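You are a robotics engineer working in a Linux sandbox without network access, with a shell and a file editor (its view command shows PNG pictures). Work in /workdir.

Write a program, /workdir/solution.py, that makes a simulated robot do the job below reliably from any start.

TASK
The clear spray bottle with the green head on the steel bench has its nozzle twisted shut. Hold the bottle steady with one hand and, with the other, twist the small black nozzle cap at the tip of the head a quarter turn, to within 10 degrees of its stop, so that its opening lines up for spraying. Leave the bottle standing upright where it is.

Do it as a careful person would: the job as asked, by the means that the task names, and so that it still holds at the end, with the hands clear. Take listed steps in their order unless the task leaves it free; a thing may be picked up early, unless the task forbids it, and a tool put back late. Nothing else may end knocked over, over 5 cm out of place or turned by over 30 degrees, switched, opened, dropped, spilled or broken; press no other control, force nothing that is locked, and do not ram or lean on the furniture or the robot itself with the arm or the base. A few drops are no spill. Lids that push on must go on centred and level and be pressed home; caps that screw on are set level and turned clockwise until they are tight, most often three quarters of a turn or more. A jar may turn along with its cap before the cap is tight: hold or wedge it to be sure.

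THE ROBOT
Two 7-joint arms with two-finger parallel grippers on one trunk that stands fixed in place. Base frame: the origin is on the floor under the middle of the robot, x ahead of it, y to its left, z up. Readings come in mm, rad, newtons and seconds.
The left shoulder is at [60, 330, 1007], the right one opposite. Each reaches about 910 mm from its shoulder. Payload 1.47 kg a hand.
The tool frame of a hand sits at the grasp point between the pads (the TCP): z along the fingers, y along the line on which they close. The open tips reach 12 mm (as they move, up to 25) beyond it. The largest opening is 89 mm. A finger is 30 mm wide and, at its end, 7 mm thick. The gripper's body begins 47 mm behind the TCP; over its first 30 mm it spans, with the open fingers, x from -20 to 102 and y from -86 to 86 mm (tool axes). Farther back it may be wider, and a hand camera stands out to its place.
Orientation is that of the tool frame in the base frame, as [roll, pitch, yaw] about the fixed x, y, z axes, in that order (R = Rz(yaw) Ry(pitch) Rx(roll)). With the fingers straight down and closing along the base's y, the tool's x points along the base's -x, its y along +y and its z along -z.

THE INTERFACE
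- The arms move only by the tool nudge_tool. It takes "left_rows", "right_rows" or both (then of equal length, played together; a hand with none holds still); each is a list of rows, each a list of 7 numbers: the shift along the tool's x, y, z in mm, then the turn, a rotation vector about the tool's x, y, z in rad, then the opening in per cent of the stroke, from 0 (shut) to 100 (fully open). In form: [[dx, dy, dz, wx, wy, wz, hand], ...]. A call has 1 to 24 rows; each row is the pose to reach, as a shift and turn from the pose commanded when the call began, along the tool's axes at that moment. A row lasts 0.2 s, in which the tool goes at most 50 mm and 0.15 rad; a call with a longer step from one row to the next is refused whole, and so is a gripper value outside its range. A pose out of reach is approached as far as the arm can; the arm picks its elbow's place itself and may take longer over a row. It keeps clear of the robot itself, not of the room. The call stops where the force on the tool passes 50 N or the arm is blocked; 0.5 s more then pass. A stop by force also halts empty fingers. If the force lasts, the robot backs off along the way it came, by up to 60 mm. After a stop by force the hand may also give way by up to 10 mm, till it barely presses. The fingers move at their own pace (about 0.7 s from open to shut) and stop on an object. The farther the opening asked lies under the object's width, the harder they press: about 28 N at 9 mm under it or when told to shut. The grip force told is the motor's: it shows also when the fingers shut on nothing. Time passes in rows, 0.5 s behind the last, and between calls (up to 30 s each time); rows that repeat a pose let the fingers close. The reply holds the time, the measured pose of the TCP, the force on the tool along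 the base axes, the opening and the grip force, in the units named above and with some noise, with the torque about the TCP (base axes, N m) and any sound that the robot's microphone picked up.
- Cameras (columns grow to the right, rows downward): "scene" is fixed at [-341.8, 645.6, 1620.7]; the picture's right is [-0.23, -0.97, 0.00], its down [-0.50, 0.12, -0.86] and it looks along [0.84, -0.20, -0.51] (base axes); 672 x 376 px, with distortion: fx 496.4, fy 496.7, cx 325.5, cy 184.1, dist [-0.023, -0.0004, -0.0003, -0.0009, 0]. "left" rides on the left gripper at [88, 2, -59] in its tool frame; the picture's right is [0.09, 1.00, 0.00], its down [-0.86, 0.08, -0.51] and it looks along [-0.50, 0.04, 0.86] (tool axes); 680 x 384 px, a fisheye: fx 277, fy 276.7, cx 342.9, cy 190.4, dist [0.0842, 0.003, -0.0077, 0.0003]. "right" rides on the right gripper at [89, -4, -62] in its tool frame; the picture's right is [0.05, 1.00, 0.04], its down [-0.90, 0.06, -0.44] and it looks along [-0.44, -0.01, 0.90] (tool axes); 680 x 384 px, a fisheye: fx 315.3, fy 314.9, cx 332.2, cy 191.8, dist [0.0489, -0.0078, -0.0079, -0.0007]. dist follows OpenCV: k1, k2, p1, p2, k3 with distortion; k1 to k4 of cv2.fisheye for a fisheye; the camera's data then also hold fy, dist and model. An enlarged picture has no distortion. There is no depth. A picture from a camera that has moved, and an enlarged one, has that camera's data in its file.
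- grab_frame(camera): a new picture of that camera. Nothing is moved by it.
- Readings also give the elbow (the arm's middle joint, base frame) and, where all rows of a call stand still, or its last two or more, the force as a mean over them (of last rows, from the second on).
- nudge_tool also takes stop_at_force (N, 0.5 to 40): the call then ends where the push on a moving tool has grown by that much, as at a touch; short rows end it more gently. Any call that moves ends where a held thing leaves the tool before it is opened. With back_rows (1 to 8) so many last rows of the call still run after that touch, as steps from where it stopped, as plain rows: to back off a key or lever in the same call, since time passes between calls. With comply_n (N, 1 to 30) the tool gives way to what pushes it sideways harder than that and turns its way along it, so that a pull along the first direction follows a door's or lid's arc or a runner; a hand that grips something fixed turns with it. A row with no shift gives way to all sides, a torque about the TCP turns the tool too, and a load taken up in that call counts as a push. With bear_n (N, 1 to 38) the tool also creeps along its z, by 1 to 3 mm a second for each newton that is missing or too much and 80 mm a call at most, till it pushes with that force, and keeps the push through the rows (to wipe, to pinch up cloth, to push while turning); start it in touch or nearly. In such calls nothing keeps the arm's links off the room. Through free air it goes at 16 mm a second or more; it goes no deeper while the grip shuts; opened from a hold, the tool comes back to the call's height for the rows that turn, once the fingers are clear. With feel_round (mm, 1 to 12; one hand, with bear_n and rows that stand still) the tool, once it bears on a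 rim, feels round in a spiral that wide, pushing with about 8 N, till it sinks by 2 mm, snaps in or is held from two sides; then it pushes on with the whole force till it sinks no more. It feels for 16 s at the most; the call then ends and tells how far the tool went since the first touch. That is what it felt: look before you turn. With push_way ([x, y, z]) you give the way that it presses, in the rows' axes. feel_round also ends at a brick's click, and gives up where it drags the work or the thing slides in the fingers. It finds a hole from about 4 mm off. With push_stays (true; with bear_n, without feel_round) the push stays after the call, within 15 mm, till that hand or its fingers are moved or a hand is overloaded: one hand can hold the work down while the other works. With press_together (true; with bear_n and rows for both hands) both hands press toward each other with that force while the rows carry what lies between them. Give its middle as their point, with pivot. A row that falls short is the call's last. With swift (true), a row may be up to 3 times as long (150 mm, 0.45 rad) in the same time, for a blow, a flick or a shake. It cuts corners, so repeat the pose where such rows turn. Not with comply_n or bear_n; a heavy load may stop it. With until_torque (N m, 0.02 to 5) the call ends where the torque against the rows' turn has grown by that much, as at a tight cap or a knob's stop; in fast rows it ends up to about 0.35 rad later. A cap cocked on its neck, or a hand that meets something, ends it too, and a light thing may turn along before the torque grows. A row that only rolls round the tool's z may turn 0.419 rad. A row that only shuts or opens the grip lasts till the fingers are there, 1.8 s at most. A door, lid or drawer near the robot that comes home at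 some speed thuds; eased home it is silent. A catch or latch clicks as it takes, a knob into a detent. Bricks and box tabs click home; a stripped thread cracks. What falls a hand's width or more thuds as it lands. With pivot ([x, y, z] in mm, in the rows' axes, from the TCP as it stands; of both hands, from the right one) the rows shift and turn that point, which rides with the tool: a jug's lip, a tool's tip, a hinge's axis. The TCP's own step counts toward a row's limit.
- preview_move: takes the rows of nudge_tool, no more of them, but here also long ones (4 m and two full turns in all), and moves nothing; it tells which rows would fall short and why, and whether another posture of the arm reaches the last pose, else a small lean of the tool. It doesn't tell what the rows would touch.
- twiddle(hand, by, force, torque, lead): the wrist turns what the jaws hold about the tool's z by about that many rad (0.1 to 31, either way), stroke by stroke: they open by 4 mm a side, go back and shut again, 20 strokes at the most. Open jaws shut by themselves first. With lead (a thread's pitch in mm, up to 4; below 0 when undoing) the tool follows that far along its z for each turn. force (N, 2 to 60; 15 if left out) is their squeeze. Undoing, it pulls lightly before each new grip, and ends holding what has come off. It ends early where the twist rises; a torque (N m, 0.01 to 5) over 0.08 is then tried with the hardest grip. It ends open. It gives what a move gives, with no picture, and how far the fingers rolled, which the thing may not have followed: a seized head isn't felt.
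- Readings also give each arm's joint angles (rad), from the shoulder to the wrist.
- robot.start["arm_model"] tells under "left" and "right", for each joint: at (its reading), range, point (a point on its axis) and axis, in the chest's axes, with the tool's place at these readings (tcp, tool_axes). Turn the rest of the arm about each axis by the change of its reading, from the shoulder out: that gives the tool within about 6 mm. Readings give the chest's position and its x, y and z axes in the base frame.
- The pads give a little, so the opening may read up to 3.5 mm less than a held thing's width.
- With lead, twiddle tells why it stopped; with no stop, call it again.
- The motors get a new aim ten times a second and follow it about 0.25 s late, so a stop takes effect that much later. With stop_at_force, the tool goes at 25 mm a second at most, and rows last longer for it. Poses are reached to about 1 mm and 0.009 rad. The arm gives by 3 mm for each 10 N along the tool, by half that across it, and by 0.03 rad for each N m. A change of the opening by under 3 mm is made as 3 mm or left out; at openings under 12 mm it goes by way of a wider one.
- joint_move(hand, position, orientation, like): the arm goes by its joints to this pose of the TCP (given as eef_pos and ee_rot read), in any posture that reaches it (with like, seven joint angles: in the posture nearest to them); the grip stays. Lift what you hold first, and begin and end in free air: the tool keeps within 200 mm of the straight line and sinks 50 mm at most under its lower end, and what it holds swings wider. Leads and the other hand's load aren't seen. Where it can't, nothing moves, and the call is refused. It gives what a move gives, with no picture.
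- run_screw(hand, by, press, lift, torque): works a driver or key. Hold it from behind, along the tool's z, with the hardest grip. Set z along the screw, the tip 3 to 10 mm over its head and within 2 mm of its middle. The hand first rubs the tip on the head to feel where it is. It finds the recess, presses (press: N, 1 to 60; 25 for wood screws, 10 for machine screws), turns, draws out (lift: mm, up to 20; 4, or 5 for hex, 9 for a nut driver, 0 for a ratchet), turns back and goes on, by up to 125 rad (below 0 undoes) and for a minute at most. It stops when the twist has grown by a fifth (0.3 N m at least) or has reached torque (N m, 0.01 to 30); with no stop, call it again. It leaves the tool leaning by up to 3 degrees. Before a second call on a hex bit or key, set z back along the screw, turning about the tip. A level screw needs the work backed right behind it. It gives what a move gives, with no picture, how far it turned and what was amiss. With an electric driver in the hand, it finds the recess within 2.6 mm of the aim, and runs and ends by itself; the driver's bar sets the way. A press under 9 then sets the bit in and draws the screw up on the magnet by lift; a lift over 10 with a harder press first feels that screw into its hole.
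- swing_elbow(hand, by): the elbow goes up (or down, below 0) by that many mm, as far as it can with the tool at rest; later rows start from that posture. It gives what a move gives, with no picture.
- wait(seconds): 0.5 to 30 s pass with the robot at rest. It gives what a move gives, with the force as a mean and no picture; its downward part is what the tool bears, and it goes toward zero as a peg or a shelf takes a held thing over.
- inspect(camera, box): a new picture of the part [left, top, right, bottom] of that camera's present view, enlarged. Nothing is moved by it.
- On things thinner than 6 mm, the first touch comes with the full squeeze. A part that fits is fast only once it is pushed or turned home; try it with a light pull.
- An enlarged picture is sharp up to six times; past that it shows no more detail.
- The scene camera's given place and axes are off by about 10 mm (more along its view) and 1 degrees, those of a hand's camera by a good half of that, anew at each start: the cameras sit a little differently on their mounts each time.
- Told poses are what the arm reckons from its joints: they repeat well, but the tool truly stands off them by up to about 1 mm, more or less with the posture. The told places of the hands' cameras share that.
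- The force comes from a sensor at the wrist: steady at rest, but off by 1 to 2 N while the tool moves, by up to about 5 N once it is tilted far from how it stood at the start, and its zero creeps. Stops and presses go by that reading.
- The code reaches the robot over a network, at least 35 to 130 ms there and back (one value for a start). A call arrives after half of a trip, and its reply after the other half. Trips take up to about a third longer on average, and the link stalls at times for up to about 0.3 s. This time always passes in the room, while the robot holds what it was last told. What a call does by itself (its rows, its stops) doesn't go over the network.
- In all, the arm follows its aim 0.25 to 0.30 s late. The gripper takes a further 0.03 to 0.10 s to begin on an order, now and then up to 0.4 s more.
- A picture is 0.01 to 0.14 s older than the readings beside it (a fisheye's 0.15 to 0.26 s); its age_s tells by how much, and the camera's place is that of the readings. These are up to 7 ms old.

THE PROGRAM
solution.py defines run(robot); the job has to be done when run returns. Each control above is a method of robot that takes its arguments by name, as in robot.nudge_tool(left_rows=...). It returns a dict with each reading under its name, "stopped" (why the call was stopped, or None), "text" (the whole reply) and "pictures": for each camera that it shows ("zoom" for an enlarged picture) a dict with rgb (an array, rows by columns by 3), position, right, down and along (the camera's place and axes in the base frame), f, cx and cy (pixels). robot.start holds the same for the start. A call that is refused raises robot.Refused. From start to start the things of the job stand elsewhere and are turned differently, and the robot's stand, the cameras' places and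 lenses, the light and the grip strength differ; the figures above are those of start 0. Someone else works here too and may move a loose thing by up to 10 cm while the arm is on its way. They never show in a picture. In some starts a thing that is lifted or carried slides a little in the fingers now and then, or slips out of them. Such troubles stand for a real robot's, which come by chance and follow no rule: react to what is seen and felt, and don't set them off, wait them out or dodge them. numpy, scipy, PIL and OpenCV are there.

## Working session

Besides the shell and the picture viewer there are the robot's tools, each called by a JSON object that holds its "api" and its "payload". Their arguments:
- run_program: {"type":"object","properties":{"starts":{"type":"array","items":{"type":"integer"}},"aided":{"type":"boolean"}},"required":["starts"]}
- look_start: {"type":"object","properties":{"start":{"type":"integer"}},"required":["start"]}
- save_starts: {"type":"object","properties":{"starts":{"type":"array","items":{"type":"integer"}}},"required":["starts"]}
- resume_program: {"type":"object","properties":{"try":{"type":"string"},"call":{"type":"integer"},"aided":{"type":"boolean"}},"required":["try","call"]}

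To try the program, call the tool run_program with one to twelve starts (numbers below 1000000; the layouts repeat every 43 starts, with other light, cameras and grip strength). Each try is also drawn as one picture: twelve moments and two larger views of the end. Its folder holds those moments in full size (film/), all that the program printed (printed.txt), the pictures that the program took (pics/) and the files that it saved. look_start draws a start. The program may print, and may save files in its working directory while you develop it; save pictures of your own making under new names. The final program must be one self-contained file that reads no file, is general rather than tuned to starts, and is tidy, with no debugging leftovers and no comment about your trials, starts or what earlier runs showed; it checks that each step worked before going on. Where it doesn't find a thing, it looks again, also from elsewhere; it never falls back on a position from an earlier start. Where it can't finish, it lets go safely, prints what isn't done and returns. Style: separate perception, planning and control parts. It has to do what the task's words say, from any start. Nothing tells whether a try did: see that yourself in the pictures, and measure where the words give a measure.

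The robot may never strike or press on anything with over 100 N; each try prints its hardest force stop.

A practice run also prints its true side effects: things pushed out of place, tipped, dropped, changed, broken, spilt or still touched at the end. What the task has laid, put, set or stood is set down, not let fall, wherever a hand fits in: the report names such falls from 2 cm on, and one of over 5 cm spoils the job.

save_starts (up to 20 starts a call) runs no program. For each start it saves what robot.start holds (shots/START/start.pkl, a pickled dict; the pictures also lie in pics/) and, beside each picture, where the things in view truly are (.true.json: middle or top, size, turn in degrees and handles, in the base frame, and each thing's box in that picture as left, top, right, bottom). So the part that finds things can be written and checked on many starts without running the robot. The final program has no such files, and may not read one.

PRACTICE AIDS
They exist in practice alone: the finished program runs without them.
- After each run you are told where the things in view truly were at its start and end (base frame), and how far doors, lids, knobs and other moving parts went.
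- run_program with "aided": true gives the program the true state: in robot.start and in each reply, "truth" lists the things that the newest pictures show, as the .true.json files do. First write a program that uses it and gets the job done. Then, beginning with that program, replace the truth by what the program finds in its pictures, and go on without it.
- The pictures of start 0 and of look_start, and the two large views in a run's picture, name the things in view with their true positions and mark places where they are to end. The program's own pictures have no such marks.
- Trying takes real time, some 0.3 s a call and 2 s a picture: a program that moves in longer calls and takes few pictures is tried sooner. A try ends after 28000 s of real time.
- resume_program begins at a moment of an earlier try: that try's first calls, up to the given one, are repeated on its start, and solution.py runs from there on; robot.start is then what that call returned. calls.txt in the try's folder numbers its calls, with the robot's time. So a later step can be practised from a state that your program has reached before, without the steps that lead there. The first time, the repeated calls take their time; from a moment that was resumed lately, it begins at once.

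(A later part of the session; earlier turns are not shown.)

```bash
cd /workdir; mkdir -p v; cat > mont.py <<'E'
import json,pickle,numpy as np,sys,os,cv2
def mont(starts,cam,fn,cols=3):
    ims=[]
    for s in starts:
        d=pickle.load(open(f'shots/{s}/start.pkl','rb'))
        im=d['pictures'][cam]['rgb'][:,:,::-1].copy()
        for t in json.load(open(f'shots/{s}/pics/000_{cam}.true.json'))['things']:
            if t['name']=='spray bottle':
                b=t['box'];cv2.rectangle(im,(b[0]-8,b[1]-8),(b[2]+8,b[3]+8),(255,0,255),1)
        im=cv2.resize(im,(672,376))
        cv2.putText(im,str(s),(5,25),0,0.9,(0,255,255),2)
        ims.append(im)
    while len(ims)%cols: ims.append(ims[0]*0)
    cv2.imwrite(fn,np.vstack([np.hstack(ims[i:i+cols]) for i in range(0,len(ims),cols)]))
if __name__=='__main__':
    mont(range(0,12),'scene','v/s0.png');mont(range(12,24),'scene','v/s1.png');mont(range(0,12),'left','v/l0.png');mont(range(0,12),'right','v/r0.png')
E
python3 mont.py; python3 -c "
import pickle
for s in range(0,60):
    d=pickle.load(open(f'shots/{s}/start.pkl','rb'))
    print(s,[(c,p['rgb'].shape[:2],p['f'],p.get('model')) for c,p in d['pictures'].items()],d['left_eef_pos'],d['right_eef_pos'],d['chest position'][2])
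"
```

```text
0 [('scene', (376, 672), 496.4, 'radial'), ('right', (384, 680), 315.3, 'fisheye'), ('left', (384, 680), 277.0, 'fisheye')] [207.8, 243.5, 1319.7] [315.8, 54.3, 1200.5] 1006.9
1 [('scene', (376, 672), 486.6, 'radial'), ('right', (384, 680), 305.3, 'fisheye'), ('left', (384, 680), 282.9, 'fisheye')] [269.3, 173.4, 1303.8] [386.8, -57.3, 1191.8] 1006.8
2 [('scene', (376, 672), 521.7, 'radial'), ('right', (384, 680), 295.0, 'fisheye'), ('left', (384, 680), 298.8, 'fisheye')] [264.9, 180.3, 1295.1] [319.4, -16.7, 1294.8] 1006.9
3 [('scene', (376, 672), 521.7, 'radial'), ('right', (384, 680), 293.5, 'fisheye'), ('left', (384, 680), 282.2, 'fisheye')] [363.2, 146.0, 1212.0] [297.6, -119.8, 1269.3] 1006.9
4 [('scene', (376, 672), 511.5, 'radial'), ('right', (384, 680), 280.3, 'fisheye'), ('left', (384, 680), 316.0, 'fisheye')] [320.3, -1.4, 1250.1] [393.4, -495.8, 1215.0] 1007.0
5 [('scene', (376, 672), 481.8, 'radial'), ('right', (384, 680), 304.4, 'fisheye'), ('left', (384, 680), 297.6, 'fisheye')] [374.5, 114.4, 1215.5] [297.5, -118.8, 1285.9] 1006.9
6 [('scene', (376, 672), 491.5, 'radial'), ('right', (384, 680), 303.8, 'fisheye'), ('left', (384, 680), 302.3, 'fisheye')] [382.7, 83.8, 1220.6] [332.2, -208.8, 1239.9] 1007.0
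7 [('scene', (376, 672), 506.4, 'radial'), ('right', (384, 680), 283.9, 'fisheye'), ('left', (384, 680), 297.5, 'fisheye')] [313.5, 233.8, 1292.3] [304.8, -98.1, 1254.2] 1007.2
8 [('scene', (376, 672), 501.4, 'radial'), ('right', (384, 680), 305.5, 'fisheye'), ('left', (384, 680), 313.5, 'fisheye')] [292.2, 130.4, 1320.0] [303.2, -104.4, 1319.9] 1007.0
9 [('scene', (376, 672), 491.5, 'radial'), ('right', (384, 680), 303.2, 'fisheye'), ('left', (384, 680), 308.7, 'fisheye')] [333.9, 204.8, 1268.1] [369.1, -130.8, 1244.6] 1007.2
10 [('scene', (376, 672), 506.4, 'radial'), ('right', (384, 680), 293.7, 'fisheye'), ('left', (384, 680), 303.8, 'fisheye')] [299.6, 113.6, 1312.3] [285.4, -145.4, 1312.1] 1007.1
11 [('scene', (376, 672), 501.4, 'radial'), ('right', (384, 680), 296.6, 'fisheye'), ('left', (384, 680), 302.0, 'fisheye')] [382.0, 85.8, 1213.3] [330.0, -210.9, 1286.2] 1007.1
12 [('scene', (376, 672), 506.4, 'radial'), ('right', (384, 680), 299.4, 'fisheye'), ('left', (384, 680), 289.1, 'fisheye')] [319.0, 31.7, 1164.2] [319.7, -226.3, 1236.5] 1007.2
13 [('scene', (376, 672), 486.6, 'radial'), ('right', (384, 680), 289.6, 'fisheye'), ('left', (384, 680), 279.6, 'fisheye')] [308.0, 90.2, 1278.0] [277.8, -159.6, 1285.0] 1006.9
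14 [('scene', (376, 672), 491.5, 'radial'), ('right', (384, 680), 293.1, 'fisheye'), ('left', (384, 680), 283.6, 'fisheye')] [355.0, 163.9, 1227.3] [367.4, -135.3, 1192.1] 1007.0
15 [('scene', (376, 672), 481.8, 'radial'), ('right', (384, 680), 305.0, 'fisheye'), ('left', (384, 680), 281.1, 'fisheye')] [295.3, 124.4, 1319.2] [307.6, -90.3, 1319.0] 1007.1
16 [('scene', (376, 672), 491.5, 'radial'), ('right', (384, 680), 296.6, 'fisheye'), ('left', (384, 680), 307.8, 'fisheye')] [348.8, 179.3, 1200.7] [361.4, -150.9, 1196.2] 1007.0
17 [('scene', (376, 672), 501.4, 'radial'), ('right', (384, 680), 290.6, 'fisheye'), ('left', (384, 680), 297.1, 'fisheye')] [320.6, -7.5, 1287.6] [292.7, -259.8, 1287.5] 1006.9
18 [('scene', (376, 672), 501.4, 'radial'), ('right', (384, 680), 279.3, 'fisheye'), ('left', (384, 680), 290.7, 'fisheye')] [293.1, 129.8, 1313.3] [310.3, -80.3, 1313.0] 1007.1
19 [('scene', (376, 672), 496.4, 'radial'), ('right', (384, 680), 310.1, 'fisheye'), ('left', (384, 680), 298.5, 'fisheye')] [458.8, 63.8, 1188.2] [255.7, -194.6, 1304.2] 1007.0
20 [('scene', (376, 672), 527.0, 'radial'), ('right', (384, 680), 296.7, 'fisheye'), ('left', (384, 680), 291.7, 'fisheye')] [289.0, 138.1, 1321.7] [291.2, -134.5, 1321.3] 1007.0
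21 [('scene', (376, 672), 501.4, 'radial'), ('right', (384, 680), 301.4, 'fisheye'), ('left', (384, 680), 286.1, 'fisheye')] [289.8, 137.5, 1289.1] [354.5, -166.4, 1244.6] 1006.9
22 [('scene', (376, 672), 511.5, 'radial'), ('right', (384, 680), 283.1, 'fisheye'), ('left', (384, 680), 307.2, 'fisheye')] [296.3, 122.6, 1308.8] [293.3, -128.8, 1318.5] 1007.1
23 [('scene', (376, 672), 506.4, 'radial'), ('right', (384, 680), 295.7, 'fisheye'), ('left', (384, 680), 294.0, 'fisheye')] [271.3, 170.8, 1307.7] [370.8, -126.7, 1239.7] 1007.0
24 [('scene', (376, 672), 501.4, 'radial'), ('right', (384, 680), 312.5, 'fisheye'), ('left', (384, 680), 286.4, 'fisheye')] [317.6, 41.4, 1164.9] [286.6, -266.3, 1251.8] 1007.0
25 [('scene', (376, 672), 501.4, 'radial'), ('right', (384, 680), 264.1, 'fisheye'), ('left', (384, 680), 301.6, 'fisheye')] [305.0, 97.6, 1328.3] [249.7, -200.2, 1328.2] 1007.0
26 [('scene', (376, 672), 501.4, 'radial'), ('right', (384, 680), 280.9, 'fisheye'), ('left', (384, 680), 297.8, 'fisheye')] [287.9, 140.5, 1274.7] [306.8, -92.1, 1283.5] 1006.9
27 [('scene', (376, 672), 481.8, 'radial'), ('right', (384, 680), 316.0, 'fisheye'), ('left', (384, 680), 277.3, 'fisheye')] [347.3, 180.7, 1202.6] [358.2, -157.5, 1182.5] 1006.9
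28 [('scene', (376, 672), 472.7, 'radial'), ('right', (384, 680), 296.3, 'fisheye'), ('left', (384, 680), 275.3, 'fisheye')] [304.3, 99.3, 1276.9] [288.7, -138.9, 1276.8] 1007.0
29 [('scene', (376, 672), 496.4, 'radial'), ('right', (384, 680), 297.9, 'fisheye'), ('left', (384, 680), 295.7, 'fisheye')] [381.3, 89.3, 1224.7] [327.2, -214.8, 1223.5] 1007.0
30 [('scene', (376, 672), 491.5, 'radial'), ('right', (384, 680), 321.9, 'fisheye'), ('left', (384, 680), 308.8, 'fisheye')] [384.4, 74.8, 1221.7] [330.9, -210.2, 1248.2] 1007.1
31 [('scene', (376, 672), 501.4, 'radial'), ('right', (384, 680), 284.9, 'fisheye'), ('left', (384, 680), 280.0, 'fisheye')] [371.5, 124.2, 1219.6] [350.6, -174.0, 1209.0] 1006.9
32 [('scene', (376, 672), 496.4, 'radial'), ('right', (384, 680), 305.7, 'fisheye'), ('left', (384, 680), 289.1, 'fisheye')] [292.3, 132.1, 1312.2] [310.0, -83.5, 1312.6] 1007.1
33 [('scene', (376, 672), 486.6, 'radial'), ('right', (384, 680), 313.0, 'fisheye'), ('left', (384, 680), 298.7, 'fisheye')] [303.5, 104.2, 1323.0] [302.2, -106.6, 1323.0] 1006.8
34 [('scene', (376, 672), 496.4, 'radial'), ('right', (384, 680), 309.3, 'fisheye'), ('left', (384, 680), 295.2, 'fisheye')] [313.5, 64.4, 1245.8] [323.2, -220.8, 1189.3] 1007.0
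35 [('scene', (376, 672), 501.4, 'radial'), ('right', (384, 680), 281.1, 'fisheye'), ('left', (384, 680), 323.9, 'fisheye')] [306.7, 244.1, 1279.2] [316.3, -51.5, 1236.7] 1007.0
36 [('scene', (376, 672), 506.4, 'radial'), ('right', (384, 680), 301.7, 'fisheye'), ('left', (384, 680), 314.0, 'fisheye')] [313.5, 67.0, 1239.2] [303.1, -247.4, 1272.6] 1007.0
37 [('scene', (376, 672), 437.7, 'radial'), ('right', (384, 680), 312.6, 'fisheye'), ('left', (384, 680), 285.7, 'fisheye')] [261.1, 186.9, 1331.9] [300.3, -111.6, 1307.7] 1007.1
38 [('scene', (376, 672), 506.4, 'radial'), ('right', (384, 680), 310.5, 'fisheye'), ('left', (384, 680), 299.5, 'fisheye')] [299.9, 113.4, 1308.9] [290.9, -133.3, 1310.0] 1007.3
39 [('scene', (376, 672), 496.4, 'radial'), ('right', (384, 680), 292.6, 'fisheye'), ('left', (384, 680), 285.9, 'fisheye')] [388.5, 50.4, 1270.6] [266.4, -178.0, 1319.9] 1007.2
40 [('scene', (376, 672), 506.4, 'radial'), ('right', (384, 680), 308.8, 'fisheye'), ('left', (384, 680), 291.9, 'fisheye')] [315.9, 51.8, 1301.7] [256.6, -191.0, 1302.5] 1006.9
41 [('scene', (376, 672), 496.4, 'radial'), ('right', (384, 680), 320.4, 'fisheye'), ('left', (384, 680), 285.0, 'fisheye')] [290.4, 136.7, 1286.2] [304.7, -98.9, 1286.3] 1007.2
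42 [('scene', (376, 672), 516.6, 'radial'), ('right', (384, 680), 277.4, 'fisheye'), ('left', (384, 680), 288.9, 'fisheye')] [305.5, 95.4, 1310.6] [294.9, -124.6, 1339.3] 1007.1
43 [('scene', (376, 672), 516.6, 'radial'), ('right', (384, 680), 280.8, 'fisheye'), ('left', (384, 680), 286.6, 'fisheye')] [152.4, 608.6, 1285.2] [318.9, 30.6, 1200.2] 1006.9
44 [('scene', (376, 672), 496.4, 'radial'), ('right', (384, 680), 274.6, 'fisheye'), ('left', (384, 680), 319.6, 'fisheye')] [270.9, 170.3, 1306.6] [375.5, -111.6, 1216.2] 1007.0
45 [('scene', (376, 672), 484.0, 'radial'), ('right', (384, 680), 307.8, 'fisheye'), ('left', (384, 680), 292.1, 'fisheye')] [234.3, 218.6, 1331.1] [318.4, -38.8, 1324.5] 1007.0
46 [('scene', (376, 672), 511.5, 'radial'), ('right', (384, 680), 314.1, 'fisheye'), ('left', (384, 680), 321.0, 'fisheye')] [340.4, 193.5, 1236.3] [294.8, -124.3, 1284.8] 1007.0
47 [('scene', (376, 672), 506.4, 'radial'), ('right', (384, 680), 308.1, 'fisheye'), ('left', (384, 680), 318.2, 'fisheye')] [320.1, -9.8, 1191.3] [264.5, -379.7, 1271.3] 1007.1
48 [('scene', (376, 672), 479.9, 'radial'), ('right', (384, 680), 291.3, 'fisheye'), ('left', (384, 680), 285.5, 'fisheye')] [305.8, 95.0, 1299.5] [353.9, -165.1, 1193.1] 1007.0
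49 [('scene', (376, 672), 496.4, 'radial'), ('right', (384, 680), 303.5, 'fisheye'), ('left', (384, 680), 281.0, 'fisheye')] [296.8, 120.3, 1278.4] [353.0, -169.3, 1245.3] 1006.9
50 [('scene', (376, 672), 496.4, 'radial'), ('right', (384, 680), 302.4, 'fisheye'), ('left', (384, 680), 303.0, 'fisheye')] [276.6, 162.2, 1293.4] [312.0, -71.8, 1242.7] 1007.0
51 [('scene', (376, 672), 445.1, 'radial'), ('right', (384, 680), 284.8, 'fisheye'), ('left', (384, 680), 295.1, 'fisheye')] [291.8, 132.1, 1320.0] [284.2, -147.7, 1320.1] 1007.0
52 [('scene', (376, 672), 516.6, 'radial'), ('right', (384, 680), 288.9, 'fisheye'), ('left', (384, 680), 302.6, 'fisheye')] [348.7, 179.5, 1241.6] [378.0, -103.1, 1197.5] 1007.0
53 [('scene', (376, 672), 506.4, 'radial'), ('right', (384, 680), 319.6, 'fisheye'), ('left', (384, 680), 306.8, 'fisheye')] [307.0, 89.2, 1312.6] [273.1, -167.2, 1312.3] 1006.9
54 [('scene', (376, 672), 511.5, 'radial'), ('right', (384, 680), 298.6, 'fisheye'), ('left', (384, 680), 290.3, 'fisheye')] [301.6, 107.6, 1290.2] [335.3, -200.4, 1234.2] 1007.0
55 [('scene', (376, 672), 484.5, 'radial'), ('right', (384, 680), 302.8, 'fisheye'), ('left', (384, 680), 311.4, 'fisheye')] [387.2, 61.6, 1221.1] [297.5, -254.6, 1279.5] 1007.0
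56 [('scene', (376, 672), 496.3, 'radial'), ('right', (384, 680), 283.5, 'fisheye'), ('left', (384, 680), 305.3, 'fisheye')] [369.4, 129.5, 1201.6] [286.4, -143.7, 1304.2] 1007.2
57 [('scene', (376, 672), 486.6, 'radial'), ('right', (384, 680), 310.3, 'fisheye'), ('left', (384, 680), 314.2, 'fisheye')] [333.8, 204.2, 1241.7] [371.3, -125.7, 1234.8] 1007.1
58 [('scene', (376, 672), 389.9, 'radial'), ('right', (384, 680), 305.2, 'fisheye'), ('left', (384, 680), 302.2, 'fisheye')] [275.0, 165.6, 1319.0] [294.8, -124.8, 1319.1] 1007.0
59 [('scene', (376, 672), 486.6, 'radial'), ('right', (384, 680), 290.2, 'fisheye'), ('left', (384, 680), 314.7, 'fisheye')] [360.1, 150.5, 1217.7] [295.6, -123.6, 1269.0] 1006.9
```

View /workdir/v/s0.png

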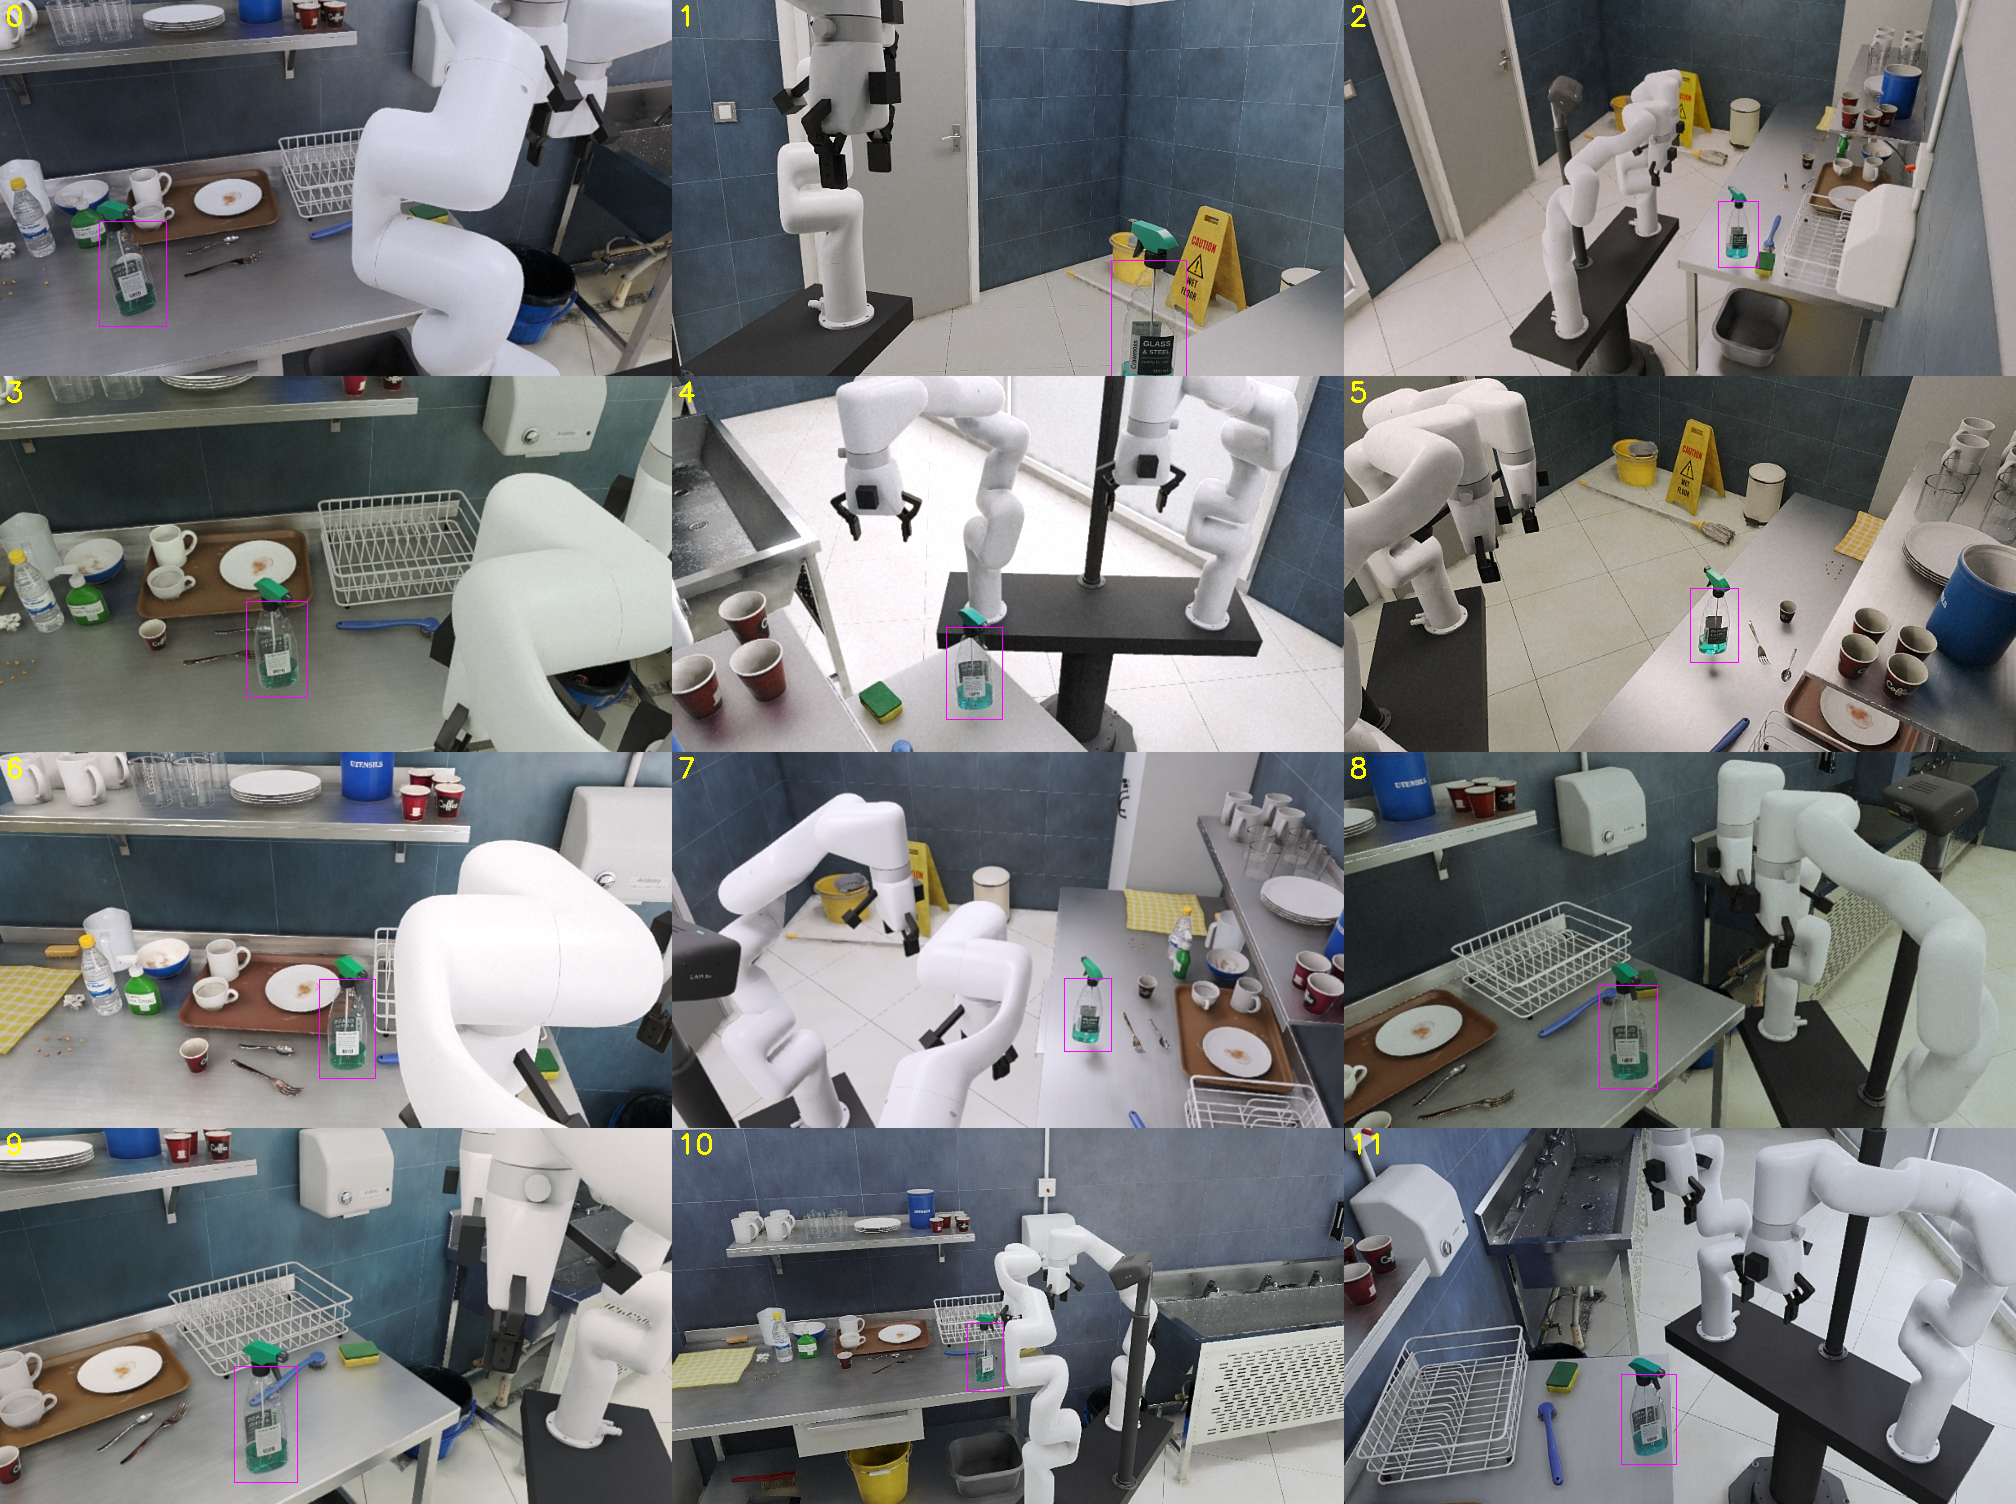

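View /workdir/v/l0.png

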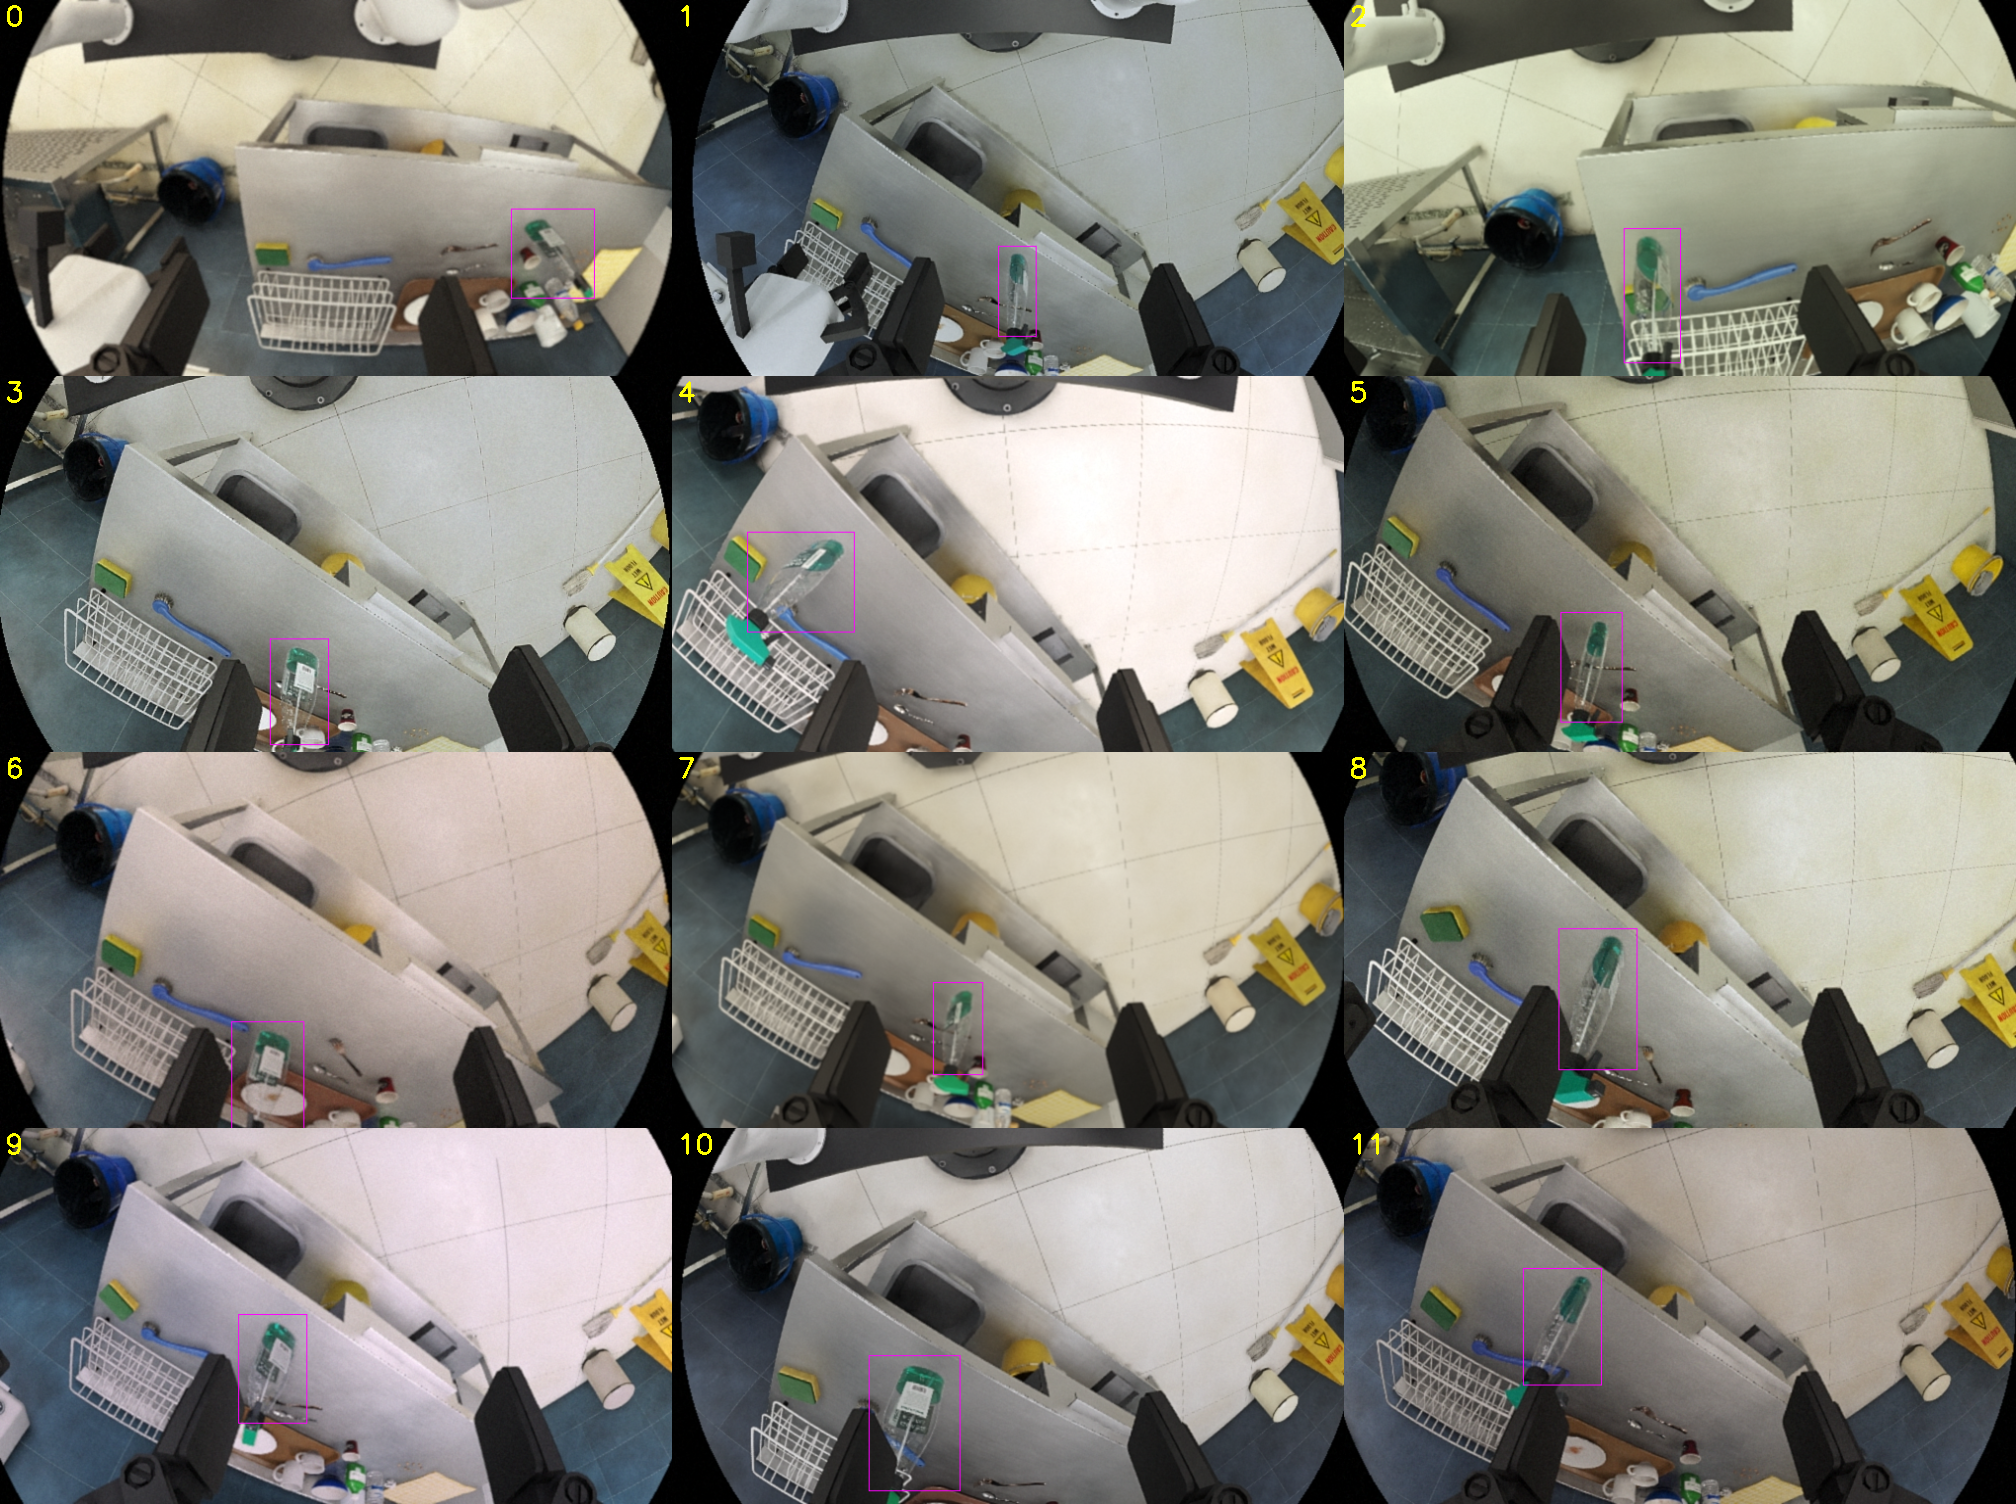

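```bash
cd /workdir; cat > solution.py <<'E'
import numpy as np, pickle
def proj(p,X):
    d=np.array(X)-p['position']; z=d@p['along']
    return p['cx']+p['f']*(d@p['right'])/z, p['cy']+p['f']*(d@p['down'])/z, p['f']/z
def run(robot):
    print(robot.start['truth'])
    print([m for m in dir(robot) if not m.startswith('_')])
    T={t['name']:t for t in robot.start['truth']} if isinstance(robot.start['truth'],list) else None
    p=robot.start['pictures']['scene']
    b=np.array(T['spray bottle']['centre']); n=np.array(T['spray nozzle']['centre'])
    h=np.array([(b[0]*2+n[0])/3,(b[1]*2+n[1])/3,n[2]-20])
    for c,r in ((h,60),(b+[0,0,20],170)):
        u,v,k=proj(p,c)
        w=r*k
        R=robot.inspect(camera='scene',box=[int(max(0,u-w)),int(max(0,v-w)),int(min(671,u+w)),int(min(375,v+w))])
        print(R['text']); print({k:(v if k!='rgb' else v.shape) for k,v in R['pictures']['zoom'].items()}, R.keys())
E
```

```text
(no output)
```

{"api": "run_program", "payload": {"starts": [1,9,30,37], "aided": true}}

```text
start 1: the program ran to its end; ended at 0 s after 2 calls; force stops 0; side effects: none; picture: runs/005_start1/film.png
truly, at the start (base frame, mm): spray bottle middle [748.0, 137.0, 931.0], turned 14.0 degrees; spray nozzle middle [711.0, 170.0, 1080.0], turned to 0.0 degrees (shut 0.0, open 90.0); spray trigger middle [724.0, 158.0, 1053.0], turned to -0.0 degrees (shut 0.0, open 20.0); spray head middle [744.0, 140.0, 1060.0], turned 14.0 degrees
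truly, at the end (base frame, mm): spray bottle middle [748.0, 137.0, 931.0], turned 14.0 degrees; spray nozzle middle [711.0, 170.0, 1080.0], turned to 0.0 degrees (shut 0.0, open 90.0); spray trigger middle [724.0, 158.0, 1053.0], turned to -0.0 degrees (shut 0.0, open 20.0); spray head middle [744.0, 140.0, 1060.0], turned 14.0 degrees
truly, parts that move: spray nozzle turns from 0 (shut) to 90 (open) degrees: 0 at the start, 0 to 0 on the way, 0 at the end; spray trigger turns from 0 (shut) to 20 (open) degrees: -0 at the start, -0 to -0 on the way, -0 at the end
[{'name': 'spray bottle', 'centre': [748.0, 137.0, 931.0], 'size': [82.0, 45.0, 237.0], 'yaw': 14.0, 'tilt': 0, 'foot_top_z': [813.0, 1050.0]}, {'name': 'spray nozzle', 'centre': [711.0, 170.0, 1080.0], 'handles': [[711.0, 170.0, 1080.0]], 'moves': 'turns', 'axis': [0.74, -0.67, 0.0], 'pivot': [711.0, 170.0, 1080.0], 'now': 0.0, 'shut_open': [0.0, 90.0]}, {'name': 'spray trigger', 'centre': [724.0, 158.0, 1053.0], 'handles': [[720.0, 162.0, 1043.0]], 'moves': 'turns', 'axis': [-0.67, -0.74, 0.0], 'pivot': [726.0, 156.0, 1071.0], 'now': -0.0, 'shut_open': [0.0, 20.0]}, {'name': 'spray head', 'centre': [744.0, 140.0, 1060.0], 'size': [59.0, 73.0, 57.0], 'yaw': 14.0, 'tilt': 0, 'foot_top_z': [1031.0, 1088.0]}]
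['Refused', 'start']
4.71 times; it has an f, cx and cy of its own
{'position': array([ 739.5, -572. , 1309.5]), 'right': array([0.9569, 0.2905, 0.    ]), 'down': array([ 0.0704, -0.2318, -0.9702]), 'along': array([-0.2818,  0.9284, -0.2422]), 'f': 2289.9, 'cx': -307.4, 'cy': -44.0, 'age_s': 0.051, 'rgb': (378, 672, 3)} dict_keys(['stopped', 'text', '4.71 times; it has an f, cx and cy of its own', 'truth', 'pictures'])
2.06 times; it has an f, cx and cy of its own
{'position': array([ 739.5, -572. , 1309.5]), 'right': array([0.9569, 0.2905, 0.    ]), 'down': array([ 0.0704, -0.2318, -0.9702]), 'along': array([-0.2818,  0.9284, -0.2422]), 'f': 1000.3, 'cx': 45.7, 'cy': -17.1, 'age_s': 0.027, 'rgb': (378, 672, 3)} dict_keys(['stopped', 'text', '2.06 times; it has an f, cx and cy of its own', 'truth', 'pictures'])

start 9: the program ran to its end; ended at 0 s after 2 calls; force stops 0; side effects: none; picture: runs/005_start9/film.png
truly, at the start (base frame, mm): spray bottle middle [681.0, 43.0, 936.0], turned 39.0 degrees; spray nozzle middle [634.0, 58.0, 1086.0], turned to 0.0 degrees (shut 0.0, open 90.0); spray trigger middle [650.0, 53.0, 1058.0], turned to -0.0 degrees (shut 0.0, open 20.0); spray head middle [677.0, 45.0, 1066.0], turned 39.0 degrees
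truly, at the end (base frame, mm): spray bottle middle [681.0, 43.0, 936.0], turned 39.0 degrees; spray nozzle middle [634.0, 58.0, 1086.0], turned to 0.0 degrees (shut 0.0, open 90.0); spray trigger middle [650.0, 53.0, 1058.0], turned to -0.0 degrees (shut 0.0, open 20.0); spray head middle [677.0, 45.0, 1066.0], turned 39.0 degrees
truly, parts that move: spray nozzle turns from 0 (shut) to 90 (open) degrees: 0 at the start, 0 to 0 on the way, 0 at the end; spray trigger turns from 0 (shut) to 20 (open) degrees: -0 at the start, -0 to -0 on the way, -0 at the end
[{'name': 'spray bottle', 'centre': [681.0, 43.0, 936.0], 'size': [82.0, 45.0, 239.0], 'yaw': 39.0, 'tilt': 0, 'foot_top_z': [817.0, 1055.0]}, {'name': 'spray nozzle', 'centre': [634.0, 58.0, 1086.0], 'handles': [[633.0, 58.0, 1086.0]], 'moves': 'turns', 'axis': [0.95, -0.3, 0.0], 'pivot': [634.0, 58.0, 1086.0], 'now': 0.0, 'shut_open': [0.0, 90.0]}, {'name': 'spray trigger', 'centre': [650.0, 53.0, 1058.0], 'handles': [[645.0, 55.0, 1049.0]], 'moves': 'turns', 'axis': [-0.3, -0.95, 0.0], 'pivot': [654.0, 52.0, 1077.0], 'now': -0.0, 'shut_open': [0.0, 20.0]}, {'name': 'spray head', 'centre': [677.0, 45.0, 1066.0], 'size': [59.0, 74.0, 57.0], 'yaw': 39.0, 'tilt': 0, 'foot_top_z': [1037.0, 1094.0]}]
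['Refused', 'start']
5.08 times; it has an f, cx and cy of its own
{'position': array([ 385.3,  663.7, 1521.4]), 'right': array([-0.9619, -0.2735,  0.    ]), 'down': array([-0.1308,  0.4602, -0.8781]), 'along': array([ 0.2402, -0.8447, -0.4784]), 'f': 2498.1, 'cx': 651.2, 'cy': -58.2, 'age_s': 0.018, 'rgb': (378, 672, 3)} dict_keys(['stopped', 'text', '5.08 times; it has an f, cx and cy of its own', 'truth', 'pictures'])
2.01 times; it has an f, cx and cy of its own
{'position': array([ 385.3,  663.7, 1521.4]), 'right': array([-0.9619, -0.2735,  0.    ]), 'down': array([-0.1308,  0.4602, -0.8781]), 'along': array([ 0.2402, -0.8447, -0.4784]), 'f': 989.3, 'cx': 469.7, 'cy': -0.9, 'age_s': 0.034, 'rgb': (378, 672, 3)} dict_keys(['stopped', 'text', '2.01 times; it has an f, cx and cy of its own', 'truth', 'pictures'])

start 30: the program ran to its end; ended at 0 s after 2 calls; force stops 0; side effects: none; picture: runs/005_start30/film.png
truly, at the start (base frame, mm): spray bottle middle [611.0, -127.0, 932.0], turned 87.0 degrees; spray nozzle middle [569.0, -152.0, 1081.0], turned to 0.0 degrees (shut 0.0, open 90.0); spray trigger middle [583.0, -143.0, 1053.0], turned to -0.0 degrees (shut 0.0, open 20.0); spray head middle [607.0, -130.0, 1060.0], turned 87.0 degrees
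truly, at the end (base frame, mm): spray bottle middle [611.0, -127.0, 932.0], turned 87.0 degrees; spray nozzle middle [569.0, -152.0, 1081.0], turned to 0.0 degrees (shut 0.0, open 90.0); spray trigger middle [583.0, -143.0, 1053.0], turned to -0.0 degrees (shut 0.0, open 20.0); spray head middle [607.0, -130.0, 1060.0], turned 87.0 degrees
truly, parts that move: spray nozzle turns from 0 (shut) to 90 (open) degrees: 0 at the start, 0 to 0 on the way, 0 at the end; spray trigger turns from 0 (shut) to 20 (open) degrees: -0 at the start, -0 to -0 on the way, -0 at the end
[{'name': 'spray bottle', 'centre': [611.0, -127.0, 932.0], 'size': [81.0, 45.0, 236.0], 'yaw': 87.0, 'tilt': 0, 'foot_top_z': [815.0, 1050.0]}, {'name': 'spray nozzle', 'centre': [569.0, -152.0, 1081.0], 'handles': [[568.0, -152.0, 1081.0]], 'moves': 'turns', 'axis': [0.86, 0.51, 0.0], 'pivot': [569.0, -152.0, 1081.0], 'now': 0.0, 'shut_open': [0.0, 90.0]}, {'name': 'spray trigger', 'centre': [583.0, -143.0, 1053.0], 'handles': [[579.0, -146.0, 1043.0]], 'moves': 'turns', 'axis': [0.51, -0.86, 0.0], 'pivot': [586.0, -142.0, 1071.0], 'now': -0.0, 'shut_open': [0.0, 20.0]}, {'name': 'spray head', 'centre': [607.0, -130.0, 1060.0], 'size': [58.0, 73.0, 56.0], 'yaw': 87.0, 'tilt': 0, 'foot_top_z': [1032.0, 1088.0]}]
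['Refused', 'start']
6.07 times; it has an f, cx and cy of its own
{'position': array([1271.2,  481.5, 1369.3]), 'right': array([-0.5717,  0.8204,  0.    ]), 'down': array([ 0.2046,  0.1425, -0.9684]), 'along': array([-0.7945, -0.5537, -0.2493]), 'f': 2983.7, 'cx': 718.1, 'cy': -34.5, 'age_s': 0.054, 'rgb': (378, 672, 3)} dict_keys(['stopped', 'text', '6.07 times; it has an f, cx and cy of its own', 'truth', 'pictures'])
2.17 times; it has an f, cx and cy of its own
{'position': array([1271.2,  481.5, 1369.3]), 'right': array([-0.5717,  0.8204,  0.    ]), 'down': array([ 0.2046,  0.1425, -0.9684]), 'along': array([-0.7945, -0.5537, -0.2493]), 'f': 1066.0, 'cx': 471.7, 'cy': -12.4, 'age_s': 0.035, 'rgb': (378, 672, 3)} dict_keys(['stopped', 'text', '2.17 times; it has an f, cx and cy of its own', 'truth', 'pictures'])

start 37: the program ran to its end; ended at 0 s after 2 calls; force stops 0; side effects: none; picture: runs/005_start37/film.png
truly, at the start (base frame, mm): spray bottle middle [644.0, 81.0, 1032.0], turned 50.0 degrees; spray nozzle middle [590.0, 87.0, 1197.0], turned to 0.0 degrees (shut 0.0, open 90.0); spray trigger middle [609.0, 85.0, 1166.0], turned to -0.0 degrees (shut 0.0, open 20.0); spray head middle [639.0, 82.0, 1174.0], turned 50.0 degrees
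truly, at the end (base frame, mm): spray bottle middle [644.0, 81.0, 1032.0], turned 50.0 degrees; spray nozzle middle [590.0, 87.0, 1197.0], turned to 0.0 degrees (shut 0.0, open 90.0); spray trigger middle [609.0, 85.0, 1166.0], turned to -0.0 degrees (shut 0.0, open 20.0); spray head middle [639.0, 82.0, 1174.0], turned 50.0 degrees
truly, parts that move: spray nozzle turns from 0 (shut) to 90 (open) degrees: 0 at the start, 0 to 0 on the way, 0 at the end; spray trigger turns from 0 (shut) to 20 (open) degrees: -0 at the start, -0 to -0 on the way, -0 at the end
[{'name': 'spray bottle', 'centre': [644.0, 81.0, 1032.0], 'size': [90.0, 50.0, 262.0], 'yaw': 50.0, 'tilt': 0, 'foot_top_z': [901.0, 1163.0]}, {'name': 'spray nozzle', 'centre': [590.0, 87.0, 1197.0], 'handles': [[589.0, 87.0, 1197.0]], 'moves': 'turns', 'axis': [1.0, -0.1, 0.0], 'pivot': [591.0, 87.0, 1197.0], 'now': 0.0, 'shut_open': [0.0, 90.0]}, {'name': 'spray trigger', 'centre': [609.0, 85.0, 1166.0], 'handles': [[603.0, 85.0, 1155.0]], 'moves': 'turns', 'axis': [-0.1, -1.0, 0.0], 'pivot': [613.0, 85.0, 1186.0], 'now': -0.0, 'shut_open': [0.0, 20.0]}, {'name': 'spray head', 'centre': [639.0, 82.0, 1174.0], 'size': [65.0, 81.0, 63.0], 'yaw': 50.0, 'tilt': 0, 'foot_top_z': [1143.0, 1205.0]}]
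['Refused', 'start']
4.61 times; it has an f, cx and cy of its own
{'position': array([ 885.6, -500.4, 1386.9]), 'right': array([0.7702, 0.6378, 0.    ]), 'down': array([ 0.1428, -0.1725, -0.9746]), 'along': array([-0.6216,  0.7506, -0.2239]), 'f': 2016.2, 'cx': -198.0, 'cy': -17.6, 'age_s': 0.098, 'rgb': (378, 672, 3)} dict_keys(['stopped', 'text', '4.61 times; it has an f, cx and cy of its own', 'truth', 'pictures'])
2.18 times; it has an f, cx and cy of its own
{'position': array([ 885.6, -500.4, 1386.9]), 'right': array([0.7702, 0.6378, 0.    ]), 'down': array([ 0.1428, -0.1725, -0.9746]), 'along': array([-0.6216,  0.7506, -0.2239]), 'f': 955.7, 'cx': 71.2, 'cy': -30.2, 'age_s': 0.091, 'rgb': (378, 672, 3)} dict_keys(['stopped', 'text', '2.18 times; it has an f, cx and cy of its own', 'truth', 'pictures'])
```

```bash
cd /workdir; ls runs/005_start1 runs/005_start1/pics; python3 -c "
import cv2,glob,numpy as np
rows=[]
for s in (1,9,30,37):
    rows.append(np.hstack([cv2.imread(f) for f in sorted(glob.glob(f'runs/005_start{s}/pics/*zoom.png'))]))
cv2.imwrite('v/z.png',np.vstack(rows))"
```

```text
runs/005_start1:
calls.txt
film
film.png
pics
printed.txt
solution.py

runs/005_start1/pics:
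000_left.json
000_left.png
000_right.json
000_right.png
000_scene.json
000_scene.png
001_zoom.json
001_zoom.png
002_zoom.json
002_zoom.png
```

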